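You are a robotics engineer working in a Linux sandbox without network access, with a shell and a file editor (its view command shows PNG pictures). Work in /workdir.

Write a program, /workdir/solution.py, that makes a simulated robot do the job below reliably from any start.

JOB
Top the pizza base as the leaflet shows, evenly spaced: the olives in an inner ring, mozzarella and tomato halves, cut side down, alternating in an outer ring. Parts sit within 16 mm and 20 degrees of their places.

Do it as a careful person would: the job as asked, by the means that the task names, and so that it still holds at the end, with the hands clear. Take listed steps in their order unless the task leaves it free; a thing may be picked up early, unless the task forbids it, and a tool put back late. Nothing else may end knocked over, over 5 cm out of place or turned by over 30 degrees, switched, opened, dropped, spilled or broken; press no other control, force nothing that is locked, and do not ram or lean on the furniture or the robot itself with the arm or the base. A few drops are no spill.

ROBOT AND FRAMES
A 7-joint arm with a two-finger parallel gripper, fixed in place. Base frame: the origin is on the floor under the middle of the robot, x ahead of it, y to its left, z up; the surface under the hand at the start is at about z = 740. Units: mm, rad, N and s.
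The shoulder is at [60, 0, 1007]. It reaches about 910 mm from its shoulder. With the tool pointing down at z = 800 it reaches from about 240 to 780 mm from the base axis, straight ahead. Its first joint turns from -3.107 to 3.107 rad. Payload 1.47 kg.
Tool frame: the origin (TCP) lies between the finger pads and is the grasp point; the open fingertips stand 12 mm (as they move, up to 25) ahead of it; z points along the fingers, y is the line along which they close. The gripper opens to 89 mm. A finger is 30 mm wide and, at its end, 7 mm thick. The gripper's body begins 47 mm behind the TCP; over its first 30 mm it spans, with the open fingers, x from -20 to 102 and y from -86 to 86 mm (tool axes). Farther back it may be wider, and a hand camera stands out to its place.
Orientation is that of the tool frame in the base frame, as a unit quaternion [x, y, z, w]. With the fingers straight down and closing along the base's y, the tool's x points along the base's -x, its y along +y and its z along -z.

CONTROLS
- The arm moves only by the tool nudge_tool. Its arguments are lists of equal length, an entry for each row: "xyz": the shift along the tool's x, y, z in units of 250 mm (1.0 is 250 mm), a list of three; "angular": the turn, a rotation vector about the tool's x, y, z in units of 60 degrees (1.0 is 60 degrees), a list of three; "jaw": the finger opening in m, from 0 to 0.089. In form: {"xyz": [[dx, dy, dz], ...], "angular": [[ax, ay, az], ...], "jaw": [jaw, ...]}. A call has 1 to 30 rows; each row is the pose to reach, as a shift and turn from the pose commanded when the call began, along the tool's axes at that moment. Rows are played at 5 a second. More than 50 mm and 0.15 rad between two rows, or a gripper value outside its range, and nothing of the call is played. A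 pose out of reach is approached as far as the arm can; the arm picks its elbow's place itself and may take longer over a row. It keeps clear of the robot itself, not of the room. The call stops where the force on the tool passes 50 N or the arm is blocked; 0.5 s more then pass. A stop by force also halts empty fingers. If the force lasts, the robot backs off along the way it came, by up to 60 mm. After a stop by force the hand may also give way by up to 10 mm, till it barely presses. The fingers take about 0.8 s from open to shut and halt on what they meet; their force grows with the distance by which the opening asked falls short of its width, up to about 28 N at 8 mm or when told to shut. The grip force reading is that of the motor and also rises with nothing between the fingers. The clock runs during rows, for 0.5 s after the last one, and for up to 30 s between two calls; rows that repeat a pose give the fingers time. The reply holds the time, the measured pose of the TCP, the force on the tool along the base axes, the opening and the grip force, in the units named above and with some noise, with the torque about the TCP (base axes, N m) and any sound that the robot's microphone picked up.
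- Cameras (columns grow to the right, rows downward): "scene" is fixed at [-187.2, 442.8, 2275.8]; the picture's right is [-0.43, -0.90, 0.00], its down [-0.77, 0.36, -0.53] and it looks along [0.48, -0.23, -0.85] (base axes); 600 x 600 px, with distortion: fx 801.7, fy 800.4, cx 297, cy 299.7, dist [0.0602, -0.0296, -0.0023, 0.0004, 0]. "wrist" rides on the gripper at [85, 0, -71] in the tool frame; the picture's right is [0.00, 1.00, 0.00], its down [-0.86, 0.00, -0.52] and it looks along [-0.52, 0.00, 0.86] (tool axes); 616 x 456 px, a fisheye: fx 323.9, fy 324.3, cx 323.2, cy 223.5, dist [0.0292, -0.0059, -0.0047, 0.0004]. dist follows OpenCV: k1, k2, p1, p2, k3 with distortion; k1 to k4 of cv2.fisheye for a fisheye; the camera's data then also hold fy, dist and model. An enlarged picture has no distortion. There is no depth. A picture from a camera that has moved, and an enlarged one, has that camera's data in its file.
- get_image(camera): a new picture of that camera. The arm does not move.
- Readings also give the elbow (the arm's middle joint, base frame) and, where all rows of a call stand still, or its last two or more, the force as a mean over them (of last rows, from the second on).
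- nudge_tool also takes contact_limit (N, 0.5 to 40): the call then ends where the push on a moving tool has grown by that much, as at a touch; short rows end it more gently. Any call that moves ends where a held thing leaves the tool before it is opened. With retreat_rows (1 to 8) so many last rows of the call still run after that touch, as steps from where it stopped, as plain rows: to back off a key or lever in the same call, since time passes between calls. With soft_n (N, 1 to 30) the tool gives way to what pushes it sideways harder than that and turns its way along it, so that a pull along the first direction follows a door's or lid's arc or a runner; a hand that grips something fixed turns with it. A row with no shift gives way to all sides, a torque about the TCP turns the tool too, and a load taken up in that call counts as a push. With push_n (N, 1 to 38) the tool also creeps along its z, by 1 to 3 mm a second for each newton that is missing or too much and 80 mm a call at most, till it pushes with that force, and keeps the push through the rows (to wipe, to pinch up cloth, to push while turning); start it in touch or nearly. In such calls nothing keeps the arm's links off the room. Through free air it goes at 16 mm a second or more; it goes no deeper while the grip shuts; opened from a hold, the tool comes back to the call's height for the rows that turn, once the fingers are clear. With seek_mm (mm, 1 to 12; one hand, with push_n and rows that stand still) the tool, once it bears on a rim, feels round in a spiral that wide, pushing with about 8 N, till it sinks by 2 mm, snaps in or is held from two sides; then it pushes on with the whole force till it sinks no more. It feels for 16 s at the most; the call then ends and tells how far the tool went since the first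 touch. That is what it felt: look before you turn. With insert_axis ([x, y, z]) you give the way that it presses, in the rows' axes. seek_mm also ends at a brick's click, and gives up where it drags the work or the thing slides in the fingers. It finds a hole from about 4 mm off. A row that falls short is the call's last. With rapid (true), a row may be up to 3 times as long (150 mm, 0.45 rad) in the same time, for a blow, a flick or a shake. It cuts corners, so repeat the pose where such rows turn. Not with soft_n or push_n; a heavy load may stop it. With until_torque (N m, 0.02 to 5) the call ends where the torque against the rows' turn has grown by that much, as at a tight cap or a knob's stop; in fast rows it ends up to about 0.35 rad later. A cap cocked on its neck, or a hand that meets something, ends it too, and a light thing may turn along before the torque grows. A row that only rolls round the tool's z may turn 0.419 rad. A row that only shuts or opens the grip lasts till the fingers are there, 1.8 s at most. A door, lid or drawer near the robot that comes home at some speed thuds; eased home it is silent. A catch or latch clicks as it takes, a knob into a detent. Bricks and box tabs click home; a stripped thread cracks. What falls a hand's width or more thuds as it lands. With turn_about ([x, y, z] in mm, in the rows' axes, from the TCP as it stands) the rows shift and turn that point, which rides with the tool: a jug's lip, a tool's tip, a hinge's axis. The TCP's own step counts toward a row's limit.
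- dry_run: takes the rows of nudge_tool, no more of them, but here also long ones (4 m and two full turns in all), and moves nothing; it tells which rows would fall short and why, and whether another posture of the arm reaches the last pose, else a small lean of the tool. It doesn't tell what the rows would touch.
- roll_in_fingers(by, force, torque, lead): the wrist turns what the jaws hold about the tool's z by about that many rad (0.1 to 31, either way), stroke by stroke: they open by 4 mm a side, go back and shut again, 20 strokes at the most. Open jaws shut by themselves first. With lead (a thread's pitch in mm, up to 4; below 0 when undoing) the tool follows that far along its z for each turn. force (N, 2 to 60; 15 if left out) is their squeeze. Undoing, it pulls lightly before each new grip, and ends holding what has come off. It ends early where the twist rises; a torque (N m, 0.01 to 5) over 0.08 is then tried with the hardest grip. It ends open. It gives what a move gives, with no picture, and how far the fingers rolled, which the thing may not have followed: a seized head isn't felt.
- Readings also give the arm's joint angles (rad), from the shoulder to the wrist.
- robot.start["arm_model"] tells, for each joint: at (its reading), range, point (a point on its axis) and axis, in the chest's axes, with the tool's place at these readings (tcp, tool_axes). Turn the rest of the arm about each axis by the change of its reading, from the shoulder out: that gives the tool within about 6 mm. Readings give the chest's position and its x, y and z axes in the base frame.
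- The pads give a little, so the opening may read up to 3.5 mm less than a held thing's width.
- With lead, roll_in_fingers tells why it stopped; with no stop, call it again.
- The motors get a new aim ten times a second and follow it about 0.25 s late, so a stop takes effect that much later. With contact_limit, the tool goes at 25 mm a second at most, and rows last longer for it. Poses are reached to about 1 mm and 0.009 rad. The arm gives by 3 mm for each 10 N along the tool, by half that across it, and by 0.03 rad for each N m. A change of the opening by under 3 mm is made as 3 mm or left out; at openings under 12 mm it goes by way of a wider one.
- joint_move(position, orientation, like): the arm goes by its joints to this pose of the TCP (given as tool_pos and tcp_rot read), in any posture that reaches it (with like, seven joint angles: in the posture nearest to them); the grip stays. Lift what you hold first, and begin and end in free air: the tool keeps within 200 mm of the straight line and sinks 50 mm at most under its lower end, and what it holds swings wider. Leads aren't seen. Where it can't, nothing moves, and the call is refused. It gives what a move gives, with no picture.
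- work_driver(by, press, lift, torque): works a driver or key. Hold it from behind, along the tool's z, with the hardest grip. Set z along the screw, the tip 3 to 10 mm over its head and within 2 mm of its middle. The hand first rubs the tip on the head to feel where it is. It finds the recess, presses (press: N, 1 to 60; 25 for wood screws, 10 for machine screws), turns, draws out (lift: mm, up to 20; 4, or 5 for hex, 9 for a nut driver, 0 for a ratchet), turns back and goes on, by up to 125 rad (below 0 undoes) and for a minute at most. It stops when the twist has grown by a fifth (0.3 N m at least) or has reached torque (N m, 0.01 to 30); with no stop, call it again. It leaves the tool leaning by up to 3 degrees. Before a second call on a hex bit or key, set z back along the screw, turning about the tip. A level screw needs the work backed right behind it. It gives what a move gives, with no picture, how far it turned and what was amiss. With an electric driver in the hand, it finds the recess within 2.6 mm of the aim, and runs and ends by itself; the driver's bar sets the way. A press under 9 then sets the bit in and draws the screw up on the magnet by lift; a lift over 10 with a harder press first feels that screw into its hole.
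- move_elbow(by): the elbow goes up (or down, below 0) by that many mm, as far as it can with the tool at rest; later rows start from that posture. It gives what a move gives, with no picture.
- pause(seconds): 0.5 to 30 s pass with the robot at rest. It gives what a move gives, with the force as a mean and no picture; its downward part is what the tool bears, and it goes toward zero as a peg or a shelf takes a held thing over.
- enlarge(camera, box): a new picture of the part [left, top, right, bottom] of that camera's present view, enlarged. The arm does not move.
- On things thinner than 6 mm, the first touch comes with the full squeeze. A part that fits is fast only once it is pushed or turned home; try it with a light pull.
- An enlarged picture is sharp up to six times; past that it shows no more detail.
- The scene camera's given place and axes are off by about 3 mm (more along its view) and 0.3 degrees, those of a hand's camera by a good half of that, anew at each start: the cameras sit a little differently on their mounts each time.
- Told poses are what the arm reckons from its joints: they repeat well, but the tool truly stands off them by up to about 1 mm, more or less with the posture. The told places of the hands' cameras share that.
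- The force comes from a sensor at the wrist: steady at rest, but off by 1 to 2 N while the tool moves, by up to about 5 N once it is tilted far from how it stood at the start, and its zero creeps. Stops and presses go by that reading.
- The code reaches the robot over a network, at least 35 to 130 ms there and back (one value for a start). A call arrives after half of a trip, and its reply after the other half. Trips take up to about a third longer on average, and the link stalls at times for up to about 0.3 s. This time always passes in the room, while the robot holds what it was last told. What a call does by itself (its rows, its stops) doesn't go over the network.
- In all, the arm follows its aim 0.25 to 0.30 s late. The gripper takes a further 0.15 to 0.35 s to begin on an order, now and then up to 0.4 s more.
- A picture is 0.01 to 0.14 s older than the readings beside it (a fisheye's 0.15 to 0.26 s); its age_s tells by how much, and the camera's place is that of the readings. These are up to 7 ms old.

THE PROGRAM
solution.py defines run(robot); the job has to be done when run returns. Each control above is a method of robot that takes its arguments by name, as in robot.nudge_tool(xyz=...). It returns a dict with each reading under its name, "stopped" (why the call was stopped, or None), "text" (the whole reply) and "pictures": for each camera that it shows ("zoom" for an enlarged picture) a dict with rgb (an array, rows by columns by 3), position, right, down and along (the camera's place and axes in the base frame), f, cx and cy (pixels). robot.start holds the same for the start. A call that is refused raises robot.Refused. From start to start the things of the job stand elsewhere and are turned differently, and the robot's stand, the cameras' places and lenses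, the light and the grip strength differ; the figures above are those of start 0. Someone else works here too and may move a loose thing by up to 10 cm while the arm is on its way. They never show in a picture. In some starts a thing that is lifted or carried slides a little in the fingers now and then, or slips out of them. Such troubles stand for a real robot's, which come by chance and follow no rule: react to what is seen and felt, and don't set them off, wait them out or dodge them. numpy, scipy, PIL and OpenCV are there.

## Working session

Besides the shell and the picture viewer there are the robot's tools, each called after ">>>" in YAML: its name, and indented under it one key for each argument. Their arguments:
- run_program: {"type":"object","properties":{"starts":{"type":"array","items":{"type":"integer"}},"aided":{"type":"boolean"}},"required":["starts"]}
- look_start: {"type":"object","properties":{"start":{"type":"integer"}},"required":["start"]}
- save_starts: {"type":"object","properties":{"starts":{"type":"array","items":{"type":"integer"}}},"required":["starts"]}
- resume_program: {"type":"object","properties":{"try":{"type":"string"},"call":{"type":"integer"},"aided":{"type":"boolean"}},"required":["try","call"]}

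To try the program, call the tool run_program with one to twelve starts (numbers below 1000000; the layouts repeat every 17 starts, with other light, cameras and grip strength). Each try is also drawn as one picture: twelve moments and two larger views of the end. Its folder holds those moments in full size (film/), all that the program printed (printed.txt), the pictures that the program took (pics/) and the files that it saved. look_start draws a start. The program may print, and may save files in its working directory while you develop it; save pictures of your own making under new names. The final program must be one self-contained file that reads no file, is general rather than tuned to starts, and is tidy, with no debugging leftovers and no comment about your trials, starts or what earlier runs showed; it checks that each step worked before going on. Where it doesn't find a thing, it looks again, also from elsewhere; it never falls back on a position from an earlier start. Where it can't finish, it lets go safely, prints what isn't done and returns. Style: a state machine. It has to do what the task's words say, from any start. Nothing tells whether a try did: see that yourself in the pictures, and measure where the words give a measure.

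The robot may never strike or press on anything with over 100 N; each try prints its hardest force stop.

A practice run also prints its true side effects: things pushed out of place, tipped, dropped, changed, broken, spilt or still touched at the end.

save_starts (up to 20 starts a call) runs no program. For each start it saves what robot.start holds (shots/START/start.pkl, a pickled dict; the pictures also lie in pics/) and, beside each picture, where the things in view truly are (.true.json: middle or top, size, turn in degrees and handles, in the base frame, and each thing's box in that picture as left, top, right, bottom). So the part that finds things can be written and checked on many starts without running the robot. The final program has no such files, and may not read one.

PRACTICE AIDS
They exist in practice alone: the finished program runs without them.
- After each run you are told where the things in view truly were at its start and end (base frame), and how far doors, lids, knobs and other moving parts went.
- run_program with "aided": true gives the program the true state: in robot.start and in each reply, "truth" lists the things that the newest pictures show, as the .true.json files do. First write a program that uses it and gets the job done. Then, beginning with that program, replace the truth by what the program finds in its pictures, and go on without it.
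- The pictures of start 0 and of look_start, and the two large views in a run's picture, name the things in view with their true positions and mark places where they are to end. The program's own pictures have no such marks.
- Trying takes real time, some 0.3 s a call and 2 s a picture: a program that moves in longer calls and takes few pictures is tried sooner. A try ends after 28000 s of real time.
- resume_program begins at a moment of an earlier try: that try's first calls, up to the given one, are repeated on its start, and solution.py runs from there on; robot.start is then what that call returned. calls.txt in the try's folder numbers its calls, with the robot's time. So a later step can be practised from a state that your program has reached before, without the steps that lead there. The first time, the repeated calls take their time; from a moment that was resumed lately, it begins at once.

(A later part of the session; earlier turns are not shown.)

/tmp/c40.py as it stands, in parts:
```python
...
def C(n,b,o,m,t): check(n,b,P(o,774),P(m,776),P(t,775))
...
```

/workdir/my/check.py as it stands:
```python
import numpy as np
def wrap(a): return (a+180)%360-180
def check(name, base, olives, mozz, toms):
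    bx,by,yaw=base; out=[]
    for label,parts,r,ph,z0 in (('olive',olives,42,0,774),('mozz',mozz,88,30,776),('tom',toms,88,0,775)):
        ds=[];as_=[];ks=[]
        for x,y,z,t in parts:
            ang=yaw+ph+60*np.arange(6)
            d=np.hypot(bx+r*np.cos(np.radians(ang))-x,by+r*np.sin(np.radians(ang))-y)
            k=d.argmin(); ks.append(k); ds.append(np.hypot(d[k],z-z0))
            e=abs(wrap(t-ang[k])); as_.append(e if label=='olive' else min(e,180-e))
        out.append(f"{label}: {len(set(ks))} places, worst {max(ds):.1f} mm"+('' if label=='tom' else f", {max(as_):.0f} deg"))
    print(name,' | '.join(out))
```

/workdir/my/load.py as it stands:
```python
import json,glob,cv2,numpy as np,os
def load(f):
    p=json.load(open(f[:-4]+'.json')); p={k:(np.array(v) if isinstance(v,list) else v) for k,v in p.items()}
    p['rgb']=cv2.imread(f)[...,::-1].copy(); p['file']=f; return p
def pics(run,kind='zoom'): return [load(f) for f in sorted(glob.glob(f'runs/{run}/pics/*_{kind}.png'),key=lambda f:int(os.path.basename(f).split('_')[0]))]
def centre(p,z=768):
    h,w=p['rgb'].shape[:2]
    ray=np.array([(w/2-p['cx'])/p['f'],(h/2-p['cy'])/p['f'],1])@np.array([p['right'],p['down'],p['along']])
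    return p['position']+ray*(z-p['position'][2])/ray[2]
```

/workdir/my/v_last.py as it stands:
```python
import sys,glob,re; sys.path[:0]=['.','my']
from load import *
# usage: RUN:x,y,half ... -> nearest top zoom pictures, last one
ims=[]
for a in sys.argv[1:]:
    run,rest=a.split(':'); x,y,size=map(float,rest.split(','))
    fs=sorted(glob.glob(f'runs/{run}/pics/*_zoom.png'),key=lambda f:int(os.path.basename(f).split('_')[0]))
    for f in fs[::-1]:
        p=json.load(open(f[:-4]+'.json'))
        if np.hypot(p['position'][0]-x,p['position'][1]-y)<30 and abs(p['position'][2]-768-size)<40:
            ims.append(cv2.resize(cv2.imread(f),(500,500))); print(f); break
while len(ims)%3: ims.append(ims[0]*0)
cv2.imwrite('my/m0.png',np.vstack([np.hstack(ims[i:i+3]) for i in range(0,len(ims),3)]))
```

```bash
cd /workdir; grep -v '^$' $(ls -d runs/*_start244 | tail -1)/printed.txt | cut -c1-200 | sed -n 7,30p; cp my/final_v4.py solution.py; md5sum solution.py; awk 'length>120' solution.py | wc -l
```

```text
    fit olive [ 577.4 -338.7  766.5] sc 0.83 lean 0 yaw -90 foot 757.0 
    can_follow from [ 568. -193.  830.] -30 twist -12 grip twist -60 goal twist 97 q [-0.506, 0.276, 0.126, 2.271, -0.393, 0.241, 0.506]
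    can_follow from [ 568. -193.  830.] -30 twist -12 grip twist -60 goal twist 97 q [-0.506, 0.276, 0.126, 2.271, -0.393, 0.241, 0.506]
[pick] #10 t=249 real=12 
    plan 5.8 grip 0.4 psi -90 tilt 0 w 19.0 m 5 slack 2.5 held [-0.5 -0.  19. ] stretch 543 -> [605. -78. 765.] psi 90 tilt 0 z 793.5
         nudge_tool 9 [577.1, -339.0, 832.0] q [-0.599, 0.639, 0.023, 1.541, -0.016, 0.96, 0.997] elbow [240.0, -120.9, 1211.0]
    can_follow from [ 577. -339.  832.] -90 twist -59 grip twist -60 goal twist 97 q [-0.599, 0.639, 0.023, 1.541, -0.016, 0.96, 0.997]
      #14 t=256.2 rows 17 lim 3.0 z=791.8 F=[-0.4, -0.3, -0.5] jaw 29.0 gap 29.7 sq 0.0 
         nudge_tool 17 [577.3, -339.0, 791.8] q [-0.595, 0.7, 0.017, 1.564, -0.014, 0.876, 0.995] elbow [250.0, -126.9, 1197.0]
      #15 t=259.5 rows 22 lim 1.5 z=783.0 F=[-0.6, 0.0, 0.0] jaw 29.0 gap 29.7 sq 0.0 stopped in row 14: the force on the tool changed by as much as was asked; the commanded pose now lies on the r
         nudge_tool 22 [577.2, -339.7, 783.0] q [-0.592, 0.717, 0.014, 1.562, -0.014, 0.864, 0.998] elbow [252.9, -129.1, 1193.1]
         nudge_tool 2 [577.6, -339.2, 786.1] q [-0.59, 0.71, 0.012, 1.564, -0.014, 0.867, 1.0] elbow [252.1, -128.2, 1195.0]
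      #17 t=262.1 rows 3 lim None z=786.0 F=[-0.3, -0.6, -0.3] jaw 15.8 gap 18.0 sq 5.9 
         nudge_tool 3 [577.5, -339.3, 786.0] q [-0.59, 0.71, 0.012, 1.564, -0.014, 0.867, 1.0] elbow [252.1, -128.2, 1195.0]
         nudge_tool 4 [577.0, -338.9, 796.1] q [-0.588, 0.693, 0.012, 1.562, -0.012, 0.887, 0.998] elbow [249.0, -126.1, 1199.0]
    errs [0.3] sq 6.0 q [-0.588, 0.693, 0.012, 1.562, -0.012, 0.887, 0.998]
[carry] #18 t=263 real=28 
         nudge_tool 22 [594.6, -186.0, 832.2] q [-0.688, 0.508, 0.401, 1.803, -0.244, 0.881, -0.45] elbow [216.0, -101.2, 1239.0]
         nudge_tool 15 [604.6, -76.8, 831.1] q [-0.719, 0.52, 0.651, 1.874, -0.401, 0.88, -1.44] elbow [218.1, -95.9, 1241.0]
    errs [0.3] sq 6.1 q [-0.719, 0.52, 0.651, 1.874, -0.401, 0.88, -1.44]
3a054bfba4707d0e22b558908bac7a87  solution.py
0
```

```bash
cd /workdir; md5sum solution.py my/final_v4.py; tail -5 solution.py; ls runs | tail -3
```

```text
3a054bfba4707d0e22b558908bac7a87  solution.py
3a054bfba4707d0e22b558908bac7a87  my/final_v4.py
        return None


def run(robot):
    Job(robot).run()
040_start244
041_start244
042_start244
```

>>> run_program:
  starts: [259,261,251,257,247,255]

```text
start 259: the program ran to its end; ended at 953 s after 600 calls; force stops 0; side effects: none; picture: runs/043_start259/film.png
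truly, at the start (base frame, mm): pizza base middle [605.0, -70.0, 764.0], turned -90.0 degrees; black olive middle [577.0, -289.0, 767.0], turned -90.0 degrees; black olive middle [573.0, -348.0, 767.0], turned -23.0 degrees; black olive middle [577.0, -409.0, 767.0], turned 44.0 degrees; black olive middle [633.0, -291.0, 767.0], turned 111.0 degrees; black olive middle [637.0, -352.0, 767.0], turned 178.0 degrees; black olive middle [634.0, -409.0, 767.0], turned -115.0 degrees; mozzarella ball middle [655.0, 270.0, 769.0], turned -90.0 degrees; mozzarella ball middle [651.0, 212.0, 769.0], turned -23.0 degrees; mozzarella ball middle [655.0, 151.0, 769.0], turned 44.0 degrees; mozzarella ball middle [711.0, 269.0, 769.0], turned 111.0 degrees; mozzarella ball middle [715.0, 208.0, 769.0], turned 178.0 degrees; mozzarella ball middle [711.0, 151.0, 769.0], turned -115.0 degrees; cherry tomato half middle [431.0, 262.0, 756.0], turned -166.0 degrees; cherry tomato half middle [475.0, 196.0, 768.0], turned -90.0 degrees; cherry tomato half middle [430.0, 121.0, 756.0], turned -49.0 degrees
truly, at the end (base frame, mm): pizza base middle [605.0, -70.0, 764.0], turned -90.0 degrees; black olive middle [604.0, -27.0, 774.0], turned 90.0 degrees; black olive middle [604.0, -113.0, 774.0], turned -90.0 degrees; black olive middle [640.0, -49.0, 774.0], turned 30.0 degrees; black olive middle [569.0, -50.0, 774.0], turned 150.0 degrees; black olive middle [568.0, -91.0, 774.0], turned -150.0 degrees; black olive middle [641.0, -91.0, 774.0], turned -30.0 degrees; mozzarella ball middle [692.0, -70.0, 776.0], turned 180.0 degrees; mozzarella ball middle [560.0, 7.0, 776.0], turned -60.0 degrees; mozzarella ball middle [561.0, -146.0, 776.0], turned 66.0 degrees; mozzarella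 ball middle [649.0, 7.0, 776.0], turned 59.0 degrees; mozzarella ball middle [649.0, -146.0, 776.0], turned 122.0 degrees; mozzarella ball middle [517.0, -70.0, 776.0], turned -175.0 degrees; cherry tomato half middle [527.0, -113.0, 775.0], turned -90.0 degrees; cherry tomato half middle [528.0, -26.0, 775.0], turned -111.0 degrees; cherry tomato half middle [680.0, -113.0, 775.0], turned 37.0 degrees
tomato half: from this posture, the joints would run out of room
The pizza is topped.

start 261: the program ran to its end; ended at 877 s after 564 calls; force stops 0; side effects: none; picture: runs/043_start261/film.png
truly, at the start (base frame, mm): pizza base middle [605.0, -120.0, 764.0], turned -90.0 degrees; black olive middle [577.0, -340.0, 767.0], turned -90.0 degrees; black olive middle [573.0, -398.0, 767.0], turned -23.0 degrees; black olive middle [577.0, -459.0, 767.0], turned 44.0 degrees; black olive middle [633.0, -342.0, 767.0], turned 111.0 degrees; black olive middle [637.0, -402.0, 767.0], turned 178.0 degrees; black olive middle [634.0, -459.0, 767.0], turned -115.0 degrees; mozzarella ball middle [655.0, 220.0, 769.0], turned -90.0 degrees; mozzarella ball middle [651.0, 162.0, 769.0], turned -23.0 degrees; mozzarella ball middle [655.0, 101.0, 769.0], turned 44.0 degrees; mozzarella ball middle [711.0, 219.0, 769.0], turned 111.0 degrees; mozzarella ball middle [715.0, 158.0, 769.0], turned 178.0 degrees; mozzarella ball middle [711.0, 100.0, 769.0], turned -115.0 degrees; cherry tomato half middle [499.0, 220.0, 768.0], turned -90.0 degrees; cherry tomato half middle [429.0, 216.0, 756.0], turned -147.0 degrees; cherry tomato half middle [399.0, 102.0, 750.0], turned 73.0 degrees
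truly, at the end (base frame, mm): pizza base middle [605.0, -120.0, 764.0], turned -90.0 degrees; black olive middle [602.0, -77.0, 774.0], turned 90.0 degrees; black olive middle [642.0, -143.0, 774.0], turned -30.0 degrees; black olive middle [639.0, -99.0, 774.0], turned 30.0 degrees; black olive middle [568.0, -100.0, 774.0], turned 150.0 degrees; black olive middle [568.0, -140.0, 774.0], turned -150.0 degrees; black olive middle [606.0, -163.0, 774.0], turned -89.0 degrees; mozzarella ball middle [648.0, -41.0, 776.0], turned -124.0 degrees; mozzarella ball middle [560.0, -46.0, 776.0], turned -62.0 degrees; mozzarella ball middle [561.0, -194.0, 776.0], turned 66.0 degrees; mozzarella ball middle [647.0, -197.0, 776.0], turned 117.0 degrees; mozzarella ball middle [692.0, -117.0, 776.0], turned 177.0 degrees; mozzarella ball middle [516.0, -119.0, 776.0], turned -177.0 degrees; cherry tomato half middle [528.0, -165.0, 775.0], turned -155.0 degrees; cherry tomato half middle [677.0, -74.0, 775.0], turned -76.0 degrees; cherry tomato half middle [528.0, -72.0, 775.0], turned 72.0 degrees
The pizza is topped.

start 251: the program ran to its end; ended at 902 s after 579 calls; force stops 0; side effects: none; picture: runs/043_start251/film.png
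truly, at the start (base frame, mm): pizza base middle [605.0, -120.0, 764.0], turned -90.0 degrees; black olive middle [577.0, -339.0, 767.0], turned -90.0 degrees; black olive middle [573.0, -398.0, 767.0], turned -23.0 degrees; black olive middle [577.0, -459.0, 767.0], turned 44.0 degrees; black olive middle [633.0, -341.0, 767.0], turned 111.0 degrees; black olive middle [637.0, -402.0, 767.0], turned 178.0 degrees; black olive middle [634.0, -459.0, 767.0], turned -115.0 degrees; mozzarella ball middle [655.0, 220.0, 769.0], turned -90.0 degrees; mozzarella ball middle [651.0, 162.0, 769.0], turned -23.0 degrees; mozzarella ball middle [655.0, 101.0, 769.0], turned 44.0 degrees; mozzarella ball middle [711.0, 219.0, 769.0], turned 111.0 degrees; mozzarella ball middle [715.0, 158.0, 769.0], turned 178.0 degrees; mozzarella ball middle [711.0, 101.0, 769.0], turned -115.0 degrees; cherry tomato half middle [428.0, 207.0, 750.0], turned 169.0 degrees; cherry tomato half middle [418.0, 147.0, 750.0], turned 51.0 degrees; cherry tomato half middle [430.0, 86.0, 756.0], turned 92.0 degrees
truly, at the end (base frame, mm): pizza base middle [605.0, -120.0, 764.0], turned -90.0 degrees; black olive middle [645.0, -140.0, 774.0], turned -30.0 degrees; black olive middle [642.0, -101.0, 774.0], turned 30.0 degrees; black olive middle [606.0, -77.0, 774.0], turned 90.0 degrees; black olive middle [571.0, -141.0, 774.0], turned -150.0 degrees; black olive middle [569.0, -97.0, 774.0], turned 149.0 degrees; black olive middle [606.0, -162.0, 774.0], turned -90.0 degrees; mozzarella ball middle [562.0, -197.0, 776.0], turned -124.0 degrees; mozzarella ball middle [563.0, -40.0, 776.0], turned -59.0 degrees; mozzarella ball middle [517.0, -119.0, 776.0], turned 5.0 degrees;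 mozzarella ball middle [653.0, -195.0, 776.0], turned 118.0 degrees; mozzarella ball middle [695.0, -122.0, 776.0], turned -178.0 degrees; mozzarella ball middle [652.0, -45.0, 776.0], turned -122.0 degrees; cherry tomato half middle [534.0, -75.0, 775.0], turned 141.0 degrees; cherry tomato half middle [686.0, -77.0, 775.0], turned -1.0 degrees; cherry tomato half middle [684.0, -163.0, 775.0], turned -156.0 degrees
olive: it is no longer where it was
The pizza is topped.

start 257: the program ran to its end; ended at 1015 s after 648 calls; force stops 0; side effects: none; picture: runs/043_start257/film.png
truly, at the start (base frame, mm): pizza base middle [605.0, -70.0, 764.0], turned -90.0 degrees; black olive middle [577.0, -289.0, 767.0], turned -90.0 degrees; black olive middle [573.0, -348.0, 767.0], turned -23.0 degrees; black olive middle [577.0, -409.0, 767.0], turned 44.0 degrees; black olive middle [633.0, -291.0, 767.0], turned 111.0 degrees; black olive middle [637.0, -352.0, 767.0], turned 178.0 degrees; black olive middle [634.0, -409.0, 767.0], turned -115.0 degrees; mozzarella ball middle [655.0, 270.0, 769.0], turned -90.0 degrees; mozzarella ball middle [651.0, 212.0, 769.0], turned -23.0 degrees; mozzarella ball middle [655.0, 151.0, 769.0], turned 44.0 degrees; mozzarella ball middle [711.0, 269.0, 769.0], turned 111.0 degrees; mozzarella ball middle [715.0, 208.0, 769.0], turned 178.0 degrees; mozzarella ball middle [711.0, 151.0, 769.0], turned -115.0 degrees; cherry tomato half middle [504.0, 209.0, 768.0], turned 101.0 degrees; cherry tomato half middle [431.0, 229.0, 756.0], turned 24.0 degrees; cherry tomato half middle [411.0, 145.0, 750.0], turned -132.0 degrees
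truly, at the end (base frame, mm): pizza base middle [605.0, -70.0, 764.0], turned -90.0 degrees; black olive middle [606.0, -110.0, 774.0], turned -90.0 degrees; black olive middle [641.0, -48.0, 774.0], turned 30.0 degrees; black olive middle [606.0, -27.0, 774.0], turned 89.0 degrees; black olive middle [570.0, -48.0, 774.0], turned 150.0 degrees; black olive middle [569.0, -90.0, 774.0], turned -149.0 degrees; black olive middle [644.0, -91.0, 774.0], turned -30.0 degrees; mozzarella ball middle [517.0, -69.0, 776.0], turned -177.0 degrees; mozzarella ball middle [694.0, -68.0, 776.0], turned -3.0 degrees; mozzarella ball middle [561.0, -145.0, 776.0], turned 64.0 degrees; mozzarella ball middle [563.0, 7.0, 776.0], turned 121.0 degrees; mozzarella ball middle [649.0, -144.0, 776.0], turned 116.0 degrees; mozzarella ball middle [649.0, 7.0, 776.0], turned -116.0 degrees; cherry tomato half middle [681.0, -25.0, 775.0], turned 74.0 degrees; cherry tomato half middle [529.0, -25.0, 775.0], turned 139.0 degrees; cherry tomato half middle [683.0, -113.0, 775.0], turned 63.0 degrees
olive: the fingers hold nothing
The pizza is topped.

start 247: the program ran to its end; ended at 943 s after 589 calls; force stops 0; side effects: none; picture: runs/043_start247/film.png
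truly, at the start (base frame, mm): pizza base middle [605.0, -70.0, 764.0], turned -90.0 degrees; black olive middle [577.0, -289.0, 767.0], turned -90.0 degrees; black olive middle [573.0, -348.0, 767.0], turned -23.0 degrees; black olive middle [577.0, -409.0, 767.0], turned 44.0 degrees; black olive middle [633.0, -291.0, 767.0], turned 111.0 degrees; black olive middle [637.0, -352.0, 767.0], turned 178.0 degrees; black olive middle [634.0, -409.0, 767.0], turned -115.0 degrees; mozzarella ball middle [655.0, 270.0, 769.0], turned -90.0 degrees; mozzarella ball middle [651.0, 212.0, 769.0], turned -23.0 degrees; mozzarella ball middle [655.0, 151.0, 769.0], turned 44.0 degrees; mozzarella ball middle [711.0, 269.0, 769.0], turned 111.0 degrees; mozzarella ball middle [715.0, 208.0, 769.0], turned 178.0 degrees; mozzarella ball middle [711.0, 151.0, 769.0], turned -115.0 degrees; cherry tomato half middle [493.0, 204.0, 768.0], turned -71.0 degrees; cherry tomato half middle [420.0, 264.0, 752.0], turned 80.0 degrees; cherry tomato half middle [430.0, 169.0, 756.0], turned 96.0 degrees
truly, at the end (base frame, mm): pizza base middle [605.0, -70.0, 764.0], turned -90.0 degrees; black olive middle [605.0, -27.0, 774.0], turned 90.0 degrees; black olive middle [606.0, -111.0, 774.0], turned -90.0 degrees; black olive middle [640.0, -49.0, 774.0], turned 30.0 degrees; black olive middle [570.0, -49.0, 774.0], turned 150.0 degrees; black olive middle [569.0, -90.0, 774.0], turned -150.0 degrees; black olive middle [642.0, -90.0, 774.0], turned -30.0 degrees; mozzarella ball middle [561.0, -145.0, 776.0], turned -122.0 degrees; mozzarella ball middle [649.0, -145.0, 776.0], turned -60.0 degrees; mozzarella ball middle [561.0, 8.0, 776.0], turned -59.0 degrees; mozzarella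 ball middle [648.0, 8.0, 776.0], turned 57.0 degrees; mozzarella ball middle [694.0, -69.0, 776.0], turned -179.0 degrees; mozzarella ball middle [516.0, -69.0, 776.0], turned -179.0 degrees; cherry tomato half middle [681.0, -25.0, 775.0], turned -56.0 degrees; cherry tomato half middle [681.0, -112.0, 775.0], turned 32.0 degrees; cherry tomato half middle [529.0, -113.0, 775.0], turned 167.0 degrees
The pizza is topped.

start 255: the program ran to its end; ended at 858 s after 563 calls; force stops 0; side effects: none; picture: runs/043_start255/film.png
truly, at the start (base frame, mm): pizza base middle [646.0, 30.0, 764.0], turned 18.0 degrees; black olive middle [627.0, -190.0, 767.0], turned -90.0 degrees; black olive middle [623.0, -248.0, 767.0], turned -23.0 degrees; black olive middle [627.0, -309.0, 767.0], turned 44.0 degrees; black olive middle [683.0, -192.0, 767.0], turned 111.0 degrees; black olive middle [687.0, -252.0, 767.0], turned 178.0 degrees; black olive middle [684.0, -309.0, 767.0], turned -115.0 degrees; mozzarella ball middle [705.0, 370.0, 769.0], turned -90.0 degrees; mozzarella ball middle [701.0, 312.0, 769.0], turned -23.0 degrees; mozzarella ball middle [705.0, 251.0, 769.0], turned 44.0 degrees; mozzarella ball middle [761.0, 369.0, 769.0], turned 111.0 degrees; mozzarella ball middle [765.0, 308.0, 769.0], turned 178.0 degrees; mozzarella ball middle [761.0, 250.0, 769.0], turned -115.0 degrees; cherry tomato half middle [549.0, 370.0, 768.0], turned -90.0 degrees; cherry tomato half middle [481.0, 358.0, 756.0], turned 54.0 degrees; cherry tomato half middle [465.0, 268.0, 750.0], turned 161.0 degrees
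truly, at the end (base frame, mm): pizza base middle [646.0, 30.0, 764.0], turned 18.0 degrees; black olive middle [637.0, -13.0, 774.0], turned -102.0 degrees; black olive middle [654.0, 72.0, 774.0], turned 78.0 degrees; black olive middle [685.0, 42.0, 774.0], turned 18.0 degrees; black olive middle [615.0, 57.0, 774.0], turned 138.0 degrees; black olive middle [607.0, 17.0, 774.0], turned -161.0 degrees; black olive middle [676.0, 1.0, 774.0], turned -42.0 degrees; mozzarella ball middle [587.0, -35.0, 776.0], turned -132.0 degrees; mozzarella ball middle [732.0, 11.0, 776.0], turned -17.0 degrees; mozzarella ball middle [672.0, -55.0, 776.0], turned -68.0 degrees; mozzarella ball middle [619.0, 114.0, 776.0], turned 110.0 degrees; mozzarella ball middle [560.0, 49.0, 776.0], turned 166.0 degrees; mozzarella ball middle [705.0, 96.0, 776.0], turned -124.0 degrees; cherry tomato half middle [664.0, 115.0, 775.0], turned -110.0 degrees; cherry tomato half middle [561.0, 2.0, 775.0], turned 145.0 degrees; cherry tomato half middle [580.0, 90.0, 775.0], turned -167.0 degrees
The pizza is topped.
```

```bash
cd /workdir; md5sum solution.py; head -4 /tmp/c40.py > /tmp/c43.py; cat >> /tmp/c43.py <<'E'
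C(259,(605,-70,-90),'604 -27 90;604 -113 -90;640 -49 30;569 -50 150;568 -91 -150;641 -91 -30','692 -70 180;560 7 -60;561 -146 66;649 7 59;649 -146 122;517 -70 -175','527 -113 0;528 -26 0;680 -113 0')
C(261,(605,-120,-90),'602 -77 90;642 -143 -30;639 -99 30;568 -100 150;568 -140 -150;606 -163 -89','648 -41 -124;560 -46 -62;561 -194 66;647 -197 117;692 -117 177;516 -119 -177','528 -165 0;677 -74 0;528 -72 0')
C(251,(605,-120,-90),'645 -140 -30;642 -101 30;606 -77 90;571 -141 -150;569 -97 149;606 -162 -90','562 -197 -124;563 -40 -59;517 -119 5;653 -195 118;695 -122 -178;652 -45 -122','534 -75 0;686 -77 0;684 -163 0')
C(257,(605,-70,-90),'606 -110 -90;641 -48 30;606 -27 89;570 -48 150;569 -90 -149;644 -91 -30','517 -69 -177;694 -68 -3;561 -145 64;563 7 121;649 -144 116;649 7 -116','681 -25 0;529 -25 0;683 -113 0')
C(247,(605,-70,-90),'605 -27 90;606 -111 -90;640 -49 30;570 -49 150;569 -90 -150;642 -90 -30','561 -145 -122;649 -145 -60;561 8 -59;648 8 57;694 -69 -179;516 -69 -179','681 -25 0;681 -112 0;529 -113 0')
C(255,(646,30,18),'637 -13 -102;654 72 78;685 42 18;615 57 138;607 17 -161;676 1 -42','587 -35 -132;732 11 -17;672 -55 -68;619 114 110;560 49 166;705 96 -124','664 115 0;561 2 0;580 90 0')
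E
python3 /tmp/c43.py; python3 my/v_last.py 043_start259:590,-70,310 043_start261:590,-120,310 043_start251:590,-120,310 043_start257:590,-70,310 043_start247:590,-70,310 043_start255:631,30,310
```

```text
3a054bfba4707d0e22b558908bac7a87  solution.py
259 olive: 6 places, worst 1.4 mm, 0 deg | mozz: 6 places, worst 1.3 mm, 6 deg | tom: 3 places, worst 2.1 mm
261 olive: 6 places, worst 3.2 mm, 1 deg | mozz: 6 places, worst 3.2 mm, 6 deg | tom: 3 places, worst 4.7 mm
251 olive: 6 places, worst 3.8 mm, 1 deg | mozz: 6 places, worst 4.3 mm, 5 deg | tom: 3 places, worst 5.3 mm
257 olive: 6 places, worst 2.6 mm, 1 deg | mozz: 6 places, worst 2.2 mm, 4 deg | tom: 3 places, worst 2.1 mm
247 olive: 6 places, worst 1.4 mm, 0 deg | mozz: 6 places, worst 2.1 mm, 3 deg | tom: 3 places, worst 2.0 mm
255 olive: 6 places, worst 1.9 mm, 1 deg | mozz: 6 places, worst 1.8 mm, 8 deg | tom: 3 places, worst 1.5 mm
runs/043_start259/pics/653_zoom.png
runs/043_start261/pics/616_zoom.png
runs/043_start251/pics/631_zoom.png
runs/043_start257/pics/703_zoom.png
runs/043_start247/pics/642_zoom.png
runs/043_start255/pics/616_zoom.png
```

View /workdir/my/m0.png

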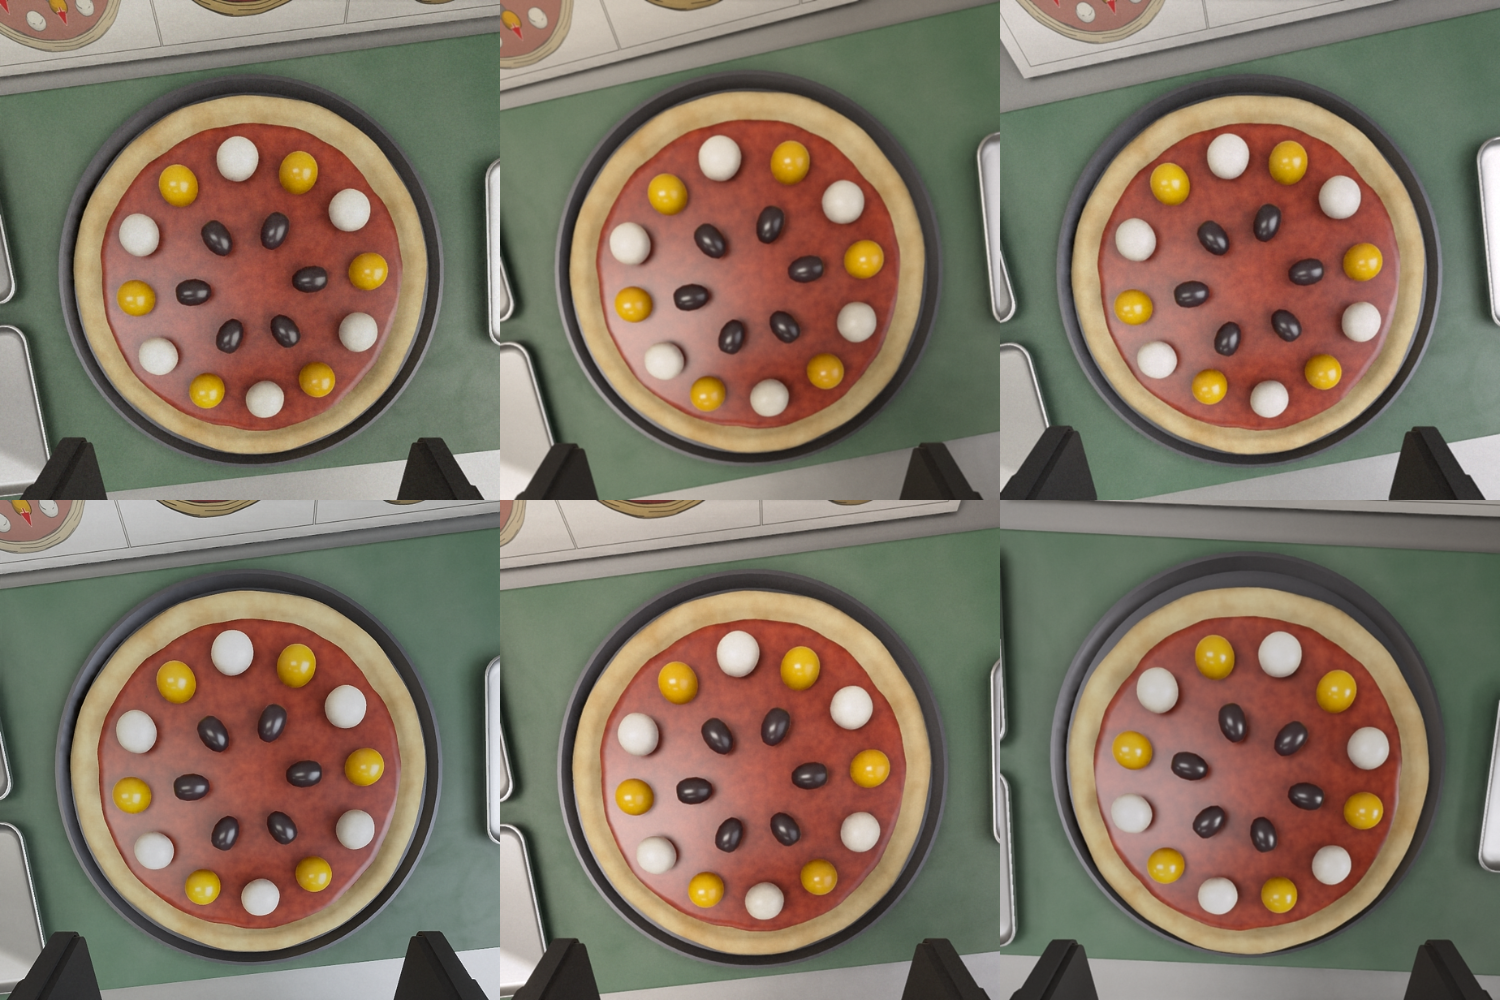

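>>> run_program:
  starts: [246,248,249,250,252,253]

```text
start 246: the program ran to its end; ended at 802 s after 539 calls; force stops 0; side effects: none; picture: runs/044_start246/film.png
truly, at the start (base frame, mm): pizza base middle [605.0, -20.0, 764.0], turned -90.0 degrees; black olive middle [577.0, -239.0, 767.0], turned -90.0 degrees; black olive middle [573.0, -298.0, 767.0], turned -23.0 degrees; black olive middle [577.0, -359.0, 767.0], turned 44.0 degrees; black olive middle [633.0, -241.0, 767.0], turned 111.0 degrees; black olive middle [637.0, -302.0, 767.0], turned 178.0 degrees; black olive middle [634.0, -359.0, 767.0], turned -115.0 degrees; mozzarella ball middle [655.0, 320.0, 769.0], turned -90.0 degrees; mozzarella ball middle [651.0, 262.0, 769.0], turned -23.0 degrees; mozzarella ball middle [655.0, 201.0, 769.0], turned 44.0 degrees; mozzarella ball middle [711.0, 319.0, 769.0], turned 111.0 degrees; mozzarella ball middle [715.0, 258.0, 769.0], turned 178.0 degrees; mozzarella ball middle [711.0, 201.0, 769.0], turned -115.0 degrees; cherry tomato half middle [420.0, 282.0, 750.0], turned 25.0 degrees; cherry tomato half middle [495.0, 289.0, 768.0], turned -159.0 degrees; cherry tomato half middle [423.0, 212.0, 750.0], turned -157.0 degrees
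truly, at the end (base frame, mm): pizza base middle [605.0, -20.0, 764.0], turned -90.0 degrees; black olive middle [604.0, -64.0, 774.0], turned -90.0 degrees; black olive middle [604.0, 23.0, 774.0], turned 90.0 degrees; black olive middle [641.0, 1.0, 774.0], turned 30.0 degrees; black olive middle [568.0, 1.0, 774.0], turned 151.0 degrees; black olive middle [568.0, -41.0, 774.0], turned -149.0 degrees; black olive middle [639.0, -40.0, 774.0], turned -30.0 degrees; mozzarella ball middle [649.0, 57.0, 776.0], turned -123.0 degrees; mozzarella ball middle [692.0, -21.0, 776.0], turned -2.0 degrees; mozzarella ball middle [561.0, -95.0, 776.0], turned 62.0 degrees; mozzarella ball middle [561.0, 57.0, 776.0], turned 117.0 degrees; mozzarella ball middle [650.0, -97.0, 776.0], turned 124.0 degrees; mozzarella ball middle [517.0, -20.0, 776.0], turned -176.0 degrees; cherry tomato half middle [529.0, -64.0, 775.0], turned -36.0 degrees; cherry tomato half middle [681.0, 25.0, 775.0], turned -150.0 degrees; cherry tomato half middle [680.0, -65.0, 775.0], turned -92.0 degrees
The pizza is topped.

start 248: the program ran to its end; ended at 873 s after 556 calls; force stops 0; side effects: none; picture: runs/044_start248/film.png
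truly, at the start (base frame, mm): pizza base middle [605.0, -70.0, 764.0], turned -90.0 degrees; black olive middle [577.0, -289.0, 767.0], turned -90.0 degrees; black olive middle [573.0, -348.0, 767.0], turned -23.0 degrees; black olive middle [577.0, -409.0, 767.0], turned 44.0 degrees; black olive middle [633.0, -291.0, 767.0], turned 111.0 degrees; black olive middle [637.0, -352.0, 767.0], turned 178.0 degrees; black olive middle [634.0, -409.0, 767.0], turned -115.0 degrees; mozzarella ball middle [655.0, 270.0, 769.0], turned -90.0 degrees; mozzarella ball middle [651.0, 212.0, 769.0], turned -23.0 degrees; mozzarella ball middle [655.0, 151.0, 769.0], turned 44.0 degrees; mozzarella ball middle [711.0, 269.0, 769.0], turned 111.0 degrees; mozzarella ball middle [715.0, 208.0, 769.0], turned 178.0 degrees; mozzarella ball middle [711.0, 151.0, 769.0], turned -115.0 degrees; cherry tomato half middle [476.0, 225.0, 768.0], turned 129.0 degrees; cherry tomato half middle [395.0, 196.0, 750.0], turned -42.0 degrees; cherry tomato half middle [421.0, 100.0, 750.0], turned -163.0 degrees
truly, at the end (base frame, mm): pizza base middle [605.0, -70.0, 764.0], turned -90.0 degrees; black olive middle [570.0, -92.0, 774.0], turned -150.0 degrees; black olive middle [606.0, -113.0, 774.0], turned -91.0 degrees; black olive middle [642.0, -50.0, 774.0], turned 30.0 degrees; black olive middle [571.0, -50.0, 774.0], turned 150.0 degrees; black olive middle [606.0, -28.0, 774.0], turned 89.0 degrees; black olive middle [643.0, -92.0, 774.0], turned -30.0 degrees; mozzarella ball middle [562.0, -147.0, 776.0], turned -123.0 degrees; mozzarella ball middle [694.0, -71.0, 776.0], turned -3.0 degrees; mozzarella ball middle [563.0, 6.0, 776.0], turned -59.0 degrees; mozzarella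 ball middle [650.0, 6.0, 776.0], turned 57.0 degrees; mozzarella ball middle [650.0, -147.0, 776.0], turned 123.0 degrees; mozzarella ball middle [518.0, -70.0, 776.0], turned -174.0 degrees; cherry tomato half middle [530.0, -26.0, 775.0], turned 99.0 degrees; cherry tomato half middle [682.0, -27.0, 775.0], turned -72.0 degrees; cherry tomato half middle [529.0, -114.0, 775.0], turned 137.0 degrees
olive: the fingers hold nothing
The pizza is topped.

start 249: the program ran to its end; ended at 816 s after 540 calls; force stops 0; side effects: none; picture: runs/044_start249/film.png
truly, at the start (base frame, mm): pizza base middle [655.0, -20.0, 764.0], turned -90.0 degrees; black olive middle [627.0, -239.0, 767.0], turned -90.0 degrees; black olive middle [623.0, -298.0, 767.0], turned -23.0 degrees; black olive middle [627.0, -359.0, 767.0], turned 44.0 degrees; black olive middle [683.0, -241.0, 767.0], turned 111.0 degrees; black olive middle [687.0, -302.0, 767.0], turned 178.0 degrees; black olive middle [684.0, -359.0, 767.0], turned -115.0 degrees; mozzarella ball middle [705.0, 320.0, 769.0], turned -90.0 degrees; mozzarella ball middle [701.0, 262.0, 769.0], turned -23.0 degrees; mozzarella ball middle [705.0, 201.0, 769.0], turned 44.0 degrees; mozzarella ball middle [761.0, 319.0, 769.0], turned 111.0 degrees; mozzarella ball middle [765.0, 258.0, 769.0], turned 178.0 degrees; mozzarella ball middle [761.0, 201.0, 769.0], turned -115.0 degrees; cherry tomato half middle [473.0, 263.0, 750.0], turned -14.0 degrees; cherry tomato half middle [458.0, 316.0, 750.0], turned -155.0 degrees; cherry tomato half middle [451.0, 186.0, 750.0], turned 112.0 degrees
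truly, at the end (base frame, mm): pizza base middle [655.0, -20.0, 764.0], turned -90.0 degrees; black olive middle [653.0, 27.0, 774.0], turned 90.0 degrees; black olive middle [692.0, -40.0, 774.0], turned -30.0 degrees; black olive middle [688.0, 3.0, 774.0], turned 30.0 degrees; black olive middle [619.0, -38.0, 774.0], turned -150.0 degrees; black olive middle [618.0, 2.0, 774.0], turned 150.0 degrees; black olive middle [655.0, -61.0, 774.0], turned -90.0 degrees; mozzarella ball middle [697.0, 59.0, 776.0], turned -117.0 degrees; mozzarella ball middle [696.0, -96.0, 776.0], turned -64.0 degrees; mozzarella ball middle [742.0, -17.0, 776.0], turned 6.0 degrees; mozzarella ball middle [610.0, -94.0, 776.0], turned 57.0 degrees; mozzarella ball middle [610.0, 57.0, 776.0], turned 127.0 degrees; mozzarella ball middle [566.0, -18.0, 776.0], turned -174.0 degrees; cherry tomato half middle [730.0, -64.0, 775.0], turned -41.0 degrees; cherry tomato half middle [576.0, 25.0, 775.0], turned -172.0 degrees; cherry tomato half middle [731.0, 24.0, 775.0], turned 80.0 degrees
The pizza is topped.

start 250: the program ran to its end; ended at 873 s after 588 calls; force stops 0; side effects: none; picture: runs/044_start250/film.png
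truly, at the start (base frame, mm): pizza base middle [605.0, 30.0, 764.0], turned -90.0 degrees; black olive middle [577.0, -189.0, 767.0], turned -90.0 degrees; black olive middle [573.0, -248.0, 767.0], turned -23.0 degrees; black olive middle [577.0, -309.0, 767.0], turned 44.0 degrees; black olive middle [633.0, -191.0, 767.0], turned 111.0 degrees; black olive middle [637.0, -252.0, 767.0], turned 178.0 degrees; black olive middle [634.0, -309.0, 767.0], turned -115.0 degrees; mozzarella ball middle [655.0, 370.0, 769.0], turned -90.0 degrees; mozzarella ball middle [651.0, 312.0, 769.0], turned -23.0 degrees; mozzarella ball middle [711.0, 369.0, 769.0], turned 111.0 degrees; mozzarella ball middle [715.0, 308.0, 769.0], turned 178.0 degrees; mozzarella ball middle [711.0, 251.0, 769.0], turned -115.0 degrees; cherry tomato half middle [499.0, 370.0, 768.0], turned -90.0 degrees; cherry tomato half middle [495.0, 312.0, 768.0], turned -23.0 degrees; cherry tomato half middle [427.0, 269.0, 750.0], turned -43.0 degrees; cherry tomato half middle [555.0, 369.0, 768.0], turned 111.0 degrees
truly, at the end (base frame, mm): pizza base middle [605.0, 30.0, 764.0], turned -90.0 degrees; black olive middle [605.0, -13.0, 774.0], turned -89.0 degrees; black olive middle [605.0, 69.0, 774.0], turned 90.0 degrees; black olive middle [642.0, 49.0, 774.0], turned 30.0 degrees; black olive middle [566.0, 50.0, 774.0], turned 150.0 degrees; black olive middle [568.0, 6.0, 774.0], turned -150.0 degrees; black olive middle [638.0, 8.0, 774.0], turned -29.0 degrees; mozzarella ball middle [649.0, 104.0, 776.0], turned -117.0 degrees; mozzarella ball middle [646.0, -49.0, 776.0], turned -62.0 degrees; mozzarella ball middle [559.0, -49.0, 776.0], turned 67.0 degrees; mozzarella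 ball middle [561.0, 104.0, 776.0], turned 121.0 degrees; mozzarella ball middle [516.0, 28.0, 776.0], turned -179.0 degrees; mozzarella ball middle [693.0, 26.0, 776.0], turned -176.0 degrees; cherry tomato half middle [529.0, 74.0, 775.0], turned -107.0 degrees; cherry tomato half middle [680.0, 74.0, 775.0], turned -70.0 degrees; cherry tomato half middle [682.0, -15.0, 775.0], turned 26.0 degrees
carry: stopped in row 9: the held thing left the tool; the commanded pose is now the measured one
The pizza is topped.

start 252: the program ran to its end; ended at 844 s after 576 calls; force stops 0; side effects: none; picture: runs/044_start252/film.png
truly, at the start (base frame, mm): pizza base middle [655.0, -70.0, 764.0], turned -90.0 degrees; black olive middle [627.0, -289.0, 767.0], turned -90.0 degrees; black olive middle [623.0, -348.0, 767.0], turned -23.0 degrees; black olive middle [627.0, -409.0, 767.0], turned 44.0 degrees; black olive middle [683.0, -291.0, 767.0], turned 111.0 degrees; black olive middle [687.0, -352.0, 767.0], turned 178.0 degrees; black olive middle [684.0, -409.0, 767.0], turned -115.0 degrees; mozzarella ball middle [705.0, 270.0, 769.0], turned -90.0 degrees; mozzarella ball middle [701.0, 212.0, 769.0], turned -23.0 degrees; mozzarella ball middle [705.0, 151.0, 769.0], turned 44.0 degrees; mozzarella ball middle [761.0, 269.0, 769.0], turned 111.0 degrees; mozzarella ball middle [765.0, 208.0, 769.0], turned 178.0 degrees; mozzarella ball middle [761.0, 151.0, 769.0], turned -115.0 degrees; cherry tomato half middle [552.0, 253.0, 768.0], turned 93.0 degrees; cherry tomato half middle [445.0, 256.0, 750.0], turned 126.0 degrees; cherry tomato half middle [451.0, 111.0, 750.0], turned 176.0 degrees
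truly, at the end (base frame, mm): pizza base middle [655.0, -70.0, 764.0], turned -90.0 degrees; black olive middle [692.0, -89.0, 774.0], turned -29.0 degrees; black olive middle [656.0, -28.0, 774.0], turned 90.0 degrees; black olive middle [691.0, -47.0, 774.0], turned 31.0 degrees; black olive middle [620.0, -90.0, 774.0], turned -149.0 degrees; black olive middle [617.0, -47.0, 774.0], turned 151.0 degrees; black olive middle [654.0, -111.0, 774.0], turned -89.0 degrees; mozzarella ball middle [700.0, 7.0, 776.0], turned -123.0 degrees; mozzarella ball middle [700.0, -145.0, 776.0], turned -58.0 degrees; mozzarella ball middle [612.0, -145.0, 776.0], turned 60.0 degrees; mozzarella ball middle [612.0, 7.0, 776.0], turned 115.0 degrees; mozzarella ball middle [744.0, -70.0, 776.0], turned 179.0 degrees; mozzarella ball middle [569.0, -69.0, 776.0], turned -175.0 degrees; cherry tomato half middle [732.0, -23.0, 775.0], turned 49.0 degrees; cherry tomato half middle [578.0, -27.0, 775.0], turned 111.0 degrees; cherry tomato half middle [733.0, -110.0, 775.0], turned 177.0 degrees
olive: it is no longer where it was
The pizza is topped.

start 253: the program ran to its end; ended at 840 s after 539 calls; force stops 0; side effects: none; picture: runs/044_start253/film.png
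truly, at the start (base frame, mm): pizza base middle [605.0, -70.0, 764.0], turned -90.0 degrees; black olive middle [577.0, -289.0, 767.0], turned -90.0 degrees; black olive middle [573.0, -348.0, 767.0], turned -23.0 degrees; black olive middle [577.0, -409.0, 767.0], turned 44.0 degrees; black olive middle [633.0, -291.0, 767.0], turned 111.0 degrees; black olive middle [637.0, -352.0, 767.0], turned 178.0 degrees; black olive middle [634.0, -409.0, 767.0], turned -115.0 degrees; mozzarella ball middle [655.0, 270.0, 769.0], turned -90.0 degrees; mozzarella ball middle [651.0, 212.0, 769.0], turned -23.0 degrees; mozzarella ball middle [655.0, 151.0, 769.0], turned 44.0 degrees; mozzarella ball middle [711.0, 269.0, 769.0], turned 111.0 degrees; mozzarella ball middle [715.0, 208.0, 769.0], turned 178.0 degrees; mozzarella ball middle [711.0, 151.0, 769.0], turned -115.0 degrees; cherry tomato half middle [414.0, 233.0, 750.0], turned -147.0 degrees; cherry tomato half middle [495.0, 212.0, 768.0], turned -23.0 degrees; cherry tomato half middle [403.0, 110.0, 750.0], turned 140.0 degrees
truly, at the end (base frame, mm): pizza base middle [605.0, -70.0, 764.0], turned -90.0 degrees; black olive middle [605.0, -112.0, 774.0], turned -90.0 degrees; black olive middle [605.0, -29.0, 774.0], turned 90.0 degrees; black olive middle [643.0, -51.0, 774.0], turned 29.0 degrees; black olive middle [568.0, -51.0, 774.0], turned 150.0 degrees; black olive middle [569.0, -94.0, 774.0], turned -150.0 degrees; black olive middle [639.0, -93.0, 774.0], turned -30.0 degrees; mozzarella ball middle [695.0, -71.0, 776.0], turned -177.0 degrees; mozzarella ball middle [560.0, 5.0, 776.0], turned -59.0 degrees; mozzarella ball middle [561.0, -148.0, 776.0], turned 67.0 degrees; mozzarella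 ball middle [651.0, 4.0, 776.0], turned 57.0 degrees; mozzarella ball middle [650.0, -149.0, 776.0], turned 124.0 degrees; mozzarella ball middle [518.0, -72.0, 776.0], turned -174.0 degrees; cherry tomato half middle [680.0, -28.0, 775.0], turned 168.0 degrees; cherry tomato half middle [528.0, -115.0, 775.0], turned -67.0 degrees; cherry tomato half middle [527.0, -30.0, 775.0], turned 140.0 degrees
The pizza is topped.
```

```bash
cd /workdir; md5sum solution.py; head -4 /tmp/c40.py > /tmp/c44.py; cat >> /tmp/c44.py <<'E'
C(246,(605,-20,-90),'604 -64 -90;604 23 90;641 1 30;568 1 151;568 -41 -149;639 -40 -30','649 57 -123;692 -21 -2;561 -95 62;561 57 117;650 -97 124;517 -20 -176','529 -64 0;681 25 0;680 -65 0')
C(248,(605,-70,-90),'570 -92 -150;606 -113 -91;642 -50 30;571 -50 150;606 -28 89;643 -92 -30','562 -147 -123;694 -71 -3;563 6 -59;650 6 57;650 -147 123;518 -70 -174','530 -26 0;682 -27 0;529 -114 0')
C(249,(655,-20,-90),'653 27 90;692 -40 -30;688 3 30;619 -38 -150;618 2 150;655 -61 -90','697 59 -117;696 -96 -64;742 -17 6;610 -94 57;610 57 127;566 -18 -174','730 -64 0;576 25 0;731 24 0')
C(250,(605,30,-90),'605 -13 -89;605 69 90;642 49 30;566 50 150;568 6 -150;638 8 -29','649 104 -117;646 -49 -62;559 -49 67;561 104 121;516 28 -179;693 26 -176','529 74 0;680 74 0;682 -15 0')
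C(252,(655,-70,-90),'692 -89 -29;656 -28 90;691 -47 31;620 -90 -149;617 -47 151;654 -111 -89','700 7 -123;700 -145 -58;612 -145 60;612 7 115;744 -70 179;569 -69 -175','732 -23 0;578 -27 0;733 -110 0')
C(253,(605,-70,-90),'605 -112 -90;605 -29 90;643 -51 29;568 -51 150;569 -94 -150;639 -93 -30','695 -71 -177;560 5 -59;561 -148 67;651 4 57;650 -149 124;518 -72 -174','680 -28 0;528 -115 0;527 -30 0')
E
python3 /tmp/c44.py; python3 my/v_last.py 044_start246:590,-20,310 044_start248:590,-70,310 044_start249:640,-20,310 044_start250:590,30,310 044_start252:640,-70,310 044_start253:590,-70,310; grep -n joint_move runs/044_start250/calls.txt; ls runs/044_start250/pics/*.png | sed -n 10,50p | xargs -n1 basename | tr '\n' ' '
```

```text
3a054bfba4707d0e22b558908bac7a87  solution.py
246 olive: 6 places, worst 2.6 mm, 1 deg | mozz: 6 places, worst 1.4 mm, 4 deg | tom: 3 places, worst 1.6 mm
248 olive: 6 places, worst 2.6 mm, 1 deg | mozz: 6 places, worst 2.0 mm, 6 deg | tom: 3 places, worst 1.3 mm
249 olive: 6 places, worst 5.4 mm, 0 deg | mozz: 6 places, worst 3.4 mm, 7 deg | tom: 3 places, worst 3.0 mm
250 olive: 6 places, worst 3.5 mm, 1 deg | mozz: 6 places, worst 4.1 mm, 7 deg | tom: 3 places, worst 1.3 mm
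252 olive: 6 places, worst 2.6 mm, 1 deg | mozz: 6 places, worst 2.2 mm, 5 deg | tom: 3 places, worst 4.4 mm
253 olive: 6 places, worst 3.1 mm, 1 deg | mozz: 6 places, worst 3.0 mm, 7 deg | tom: 3 places, worst 4.4 mm
runs/044_start246/pics/590_zoom.png
runs/044_start248/pics/608_zoom.png
runs/044_start249/pics/591_zoom.png
runs/044_start250/pics/633_zoom.png
runs/044_start252/pics/628_zoom.png
runs/044_start253/pics/590_zoom.png
3:3 5.0 s joint_move
187:187 283.8 s joint_move
588:588 873.0 s joint_move
020_zoom.png 023_zoom.png 025_zoom.png 028_zoom.png 030_zoom.png 033_zoom.png 035_zoom.png 037_zoom.png 043_zoom.png 053_wrist.png 061_zoom.png 063_zoom.png 065_zoom.png 068_zoom.png 070_zoom.png 072_zoom.png 078_zoom.png 087_wrist.png 095_zoom.png 097_zoom.png 099_zoom.png 102_zoom.png 104_zoom.png 106_zoom.png 112_zoom.png 120_wrist.png 128_zoom.png 130_zoom.png 132_zoom.png 134_zoom.png 137_zoom.png 139_zoom.png 144_zoom.png 153_wrist.png 160_zoom.png 162_zoom.png 164_zoom.png 166_zoom.png 168_zoom.png 171_zoom.png 176_zoom.png 
```

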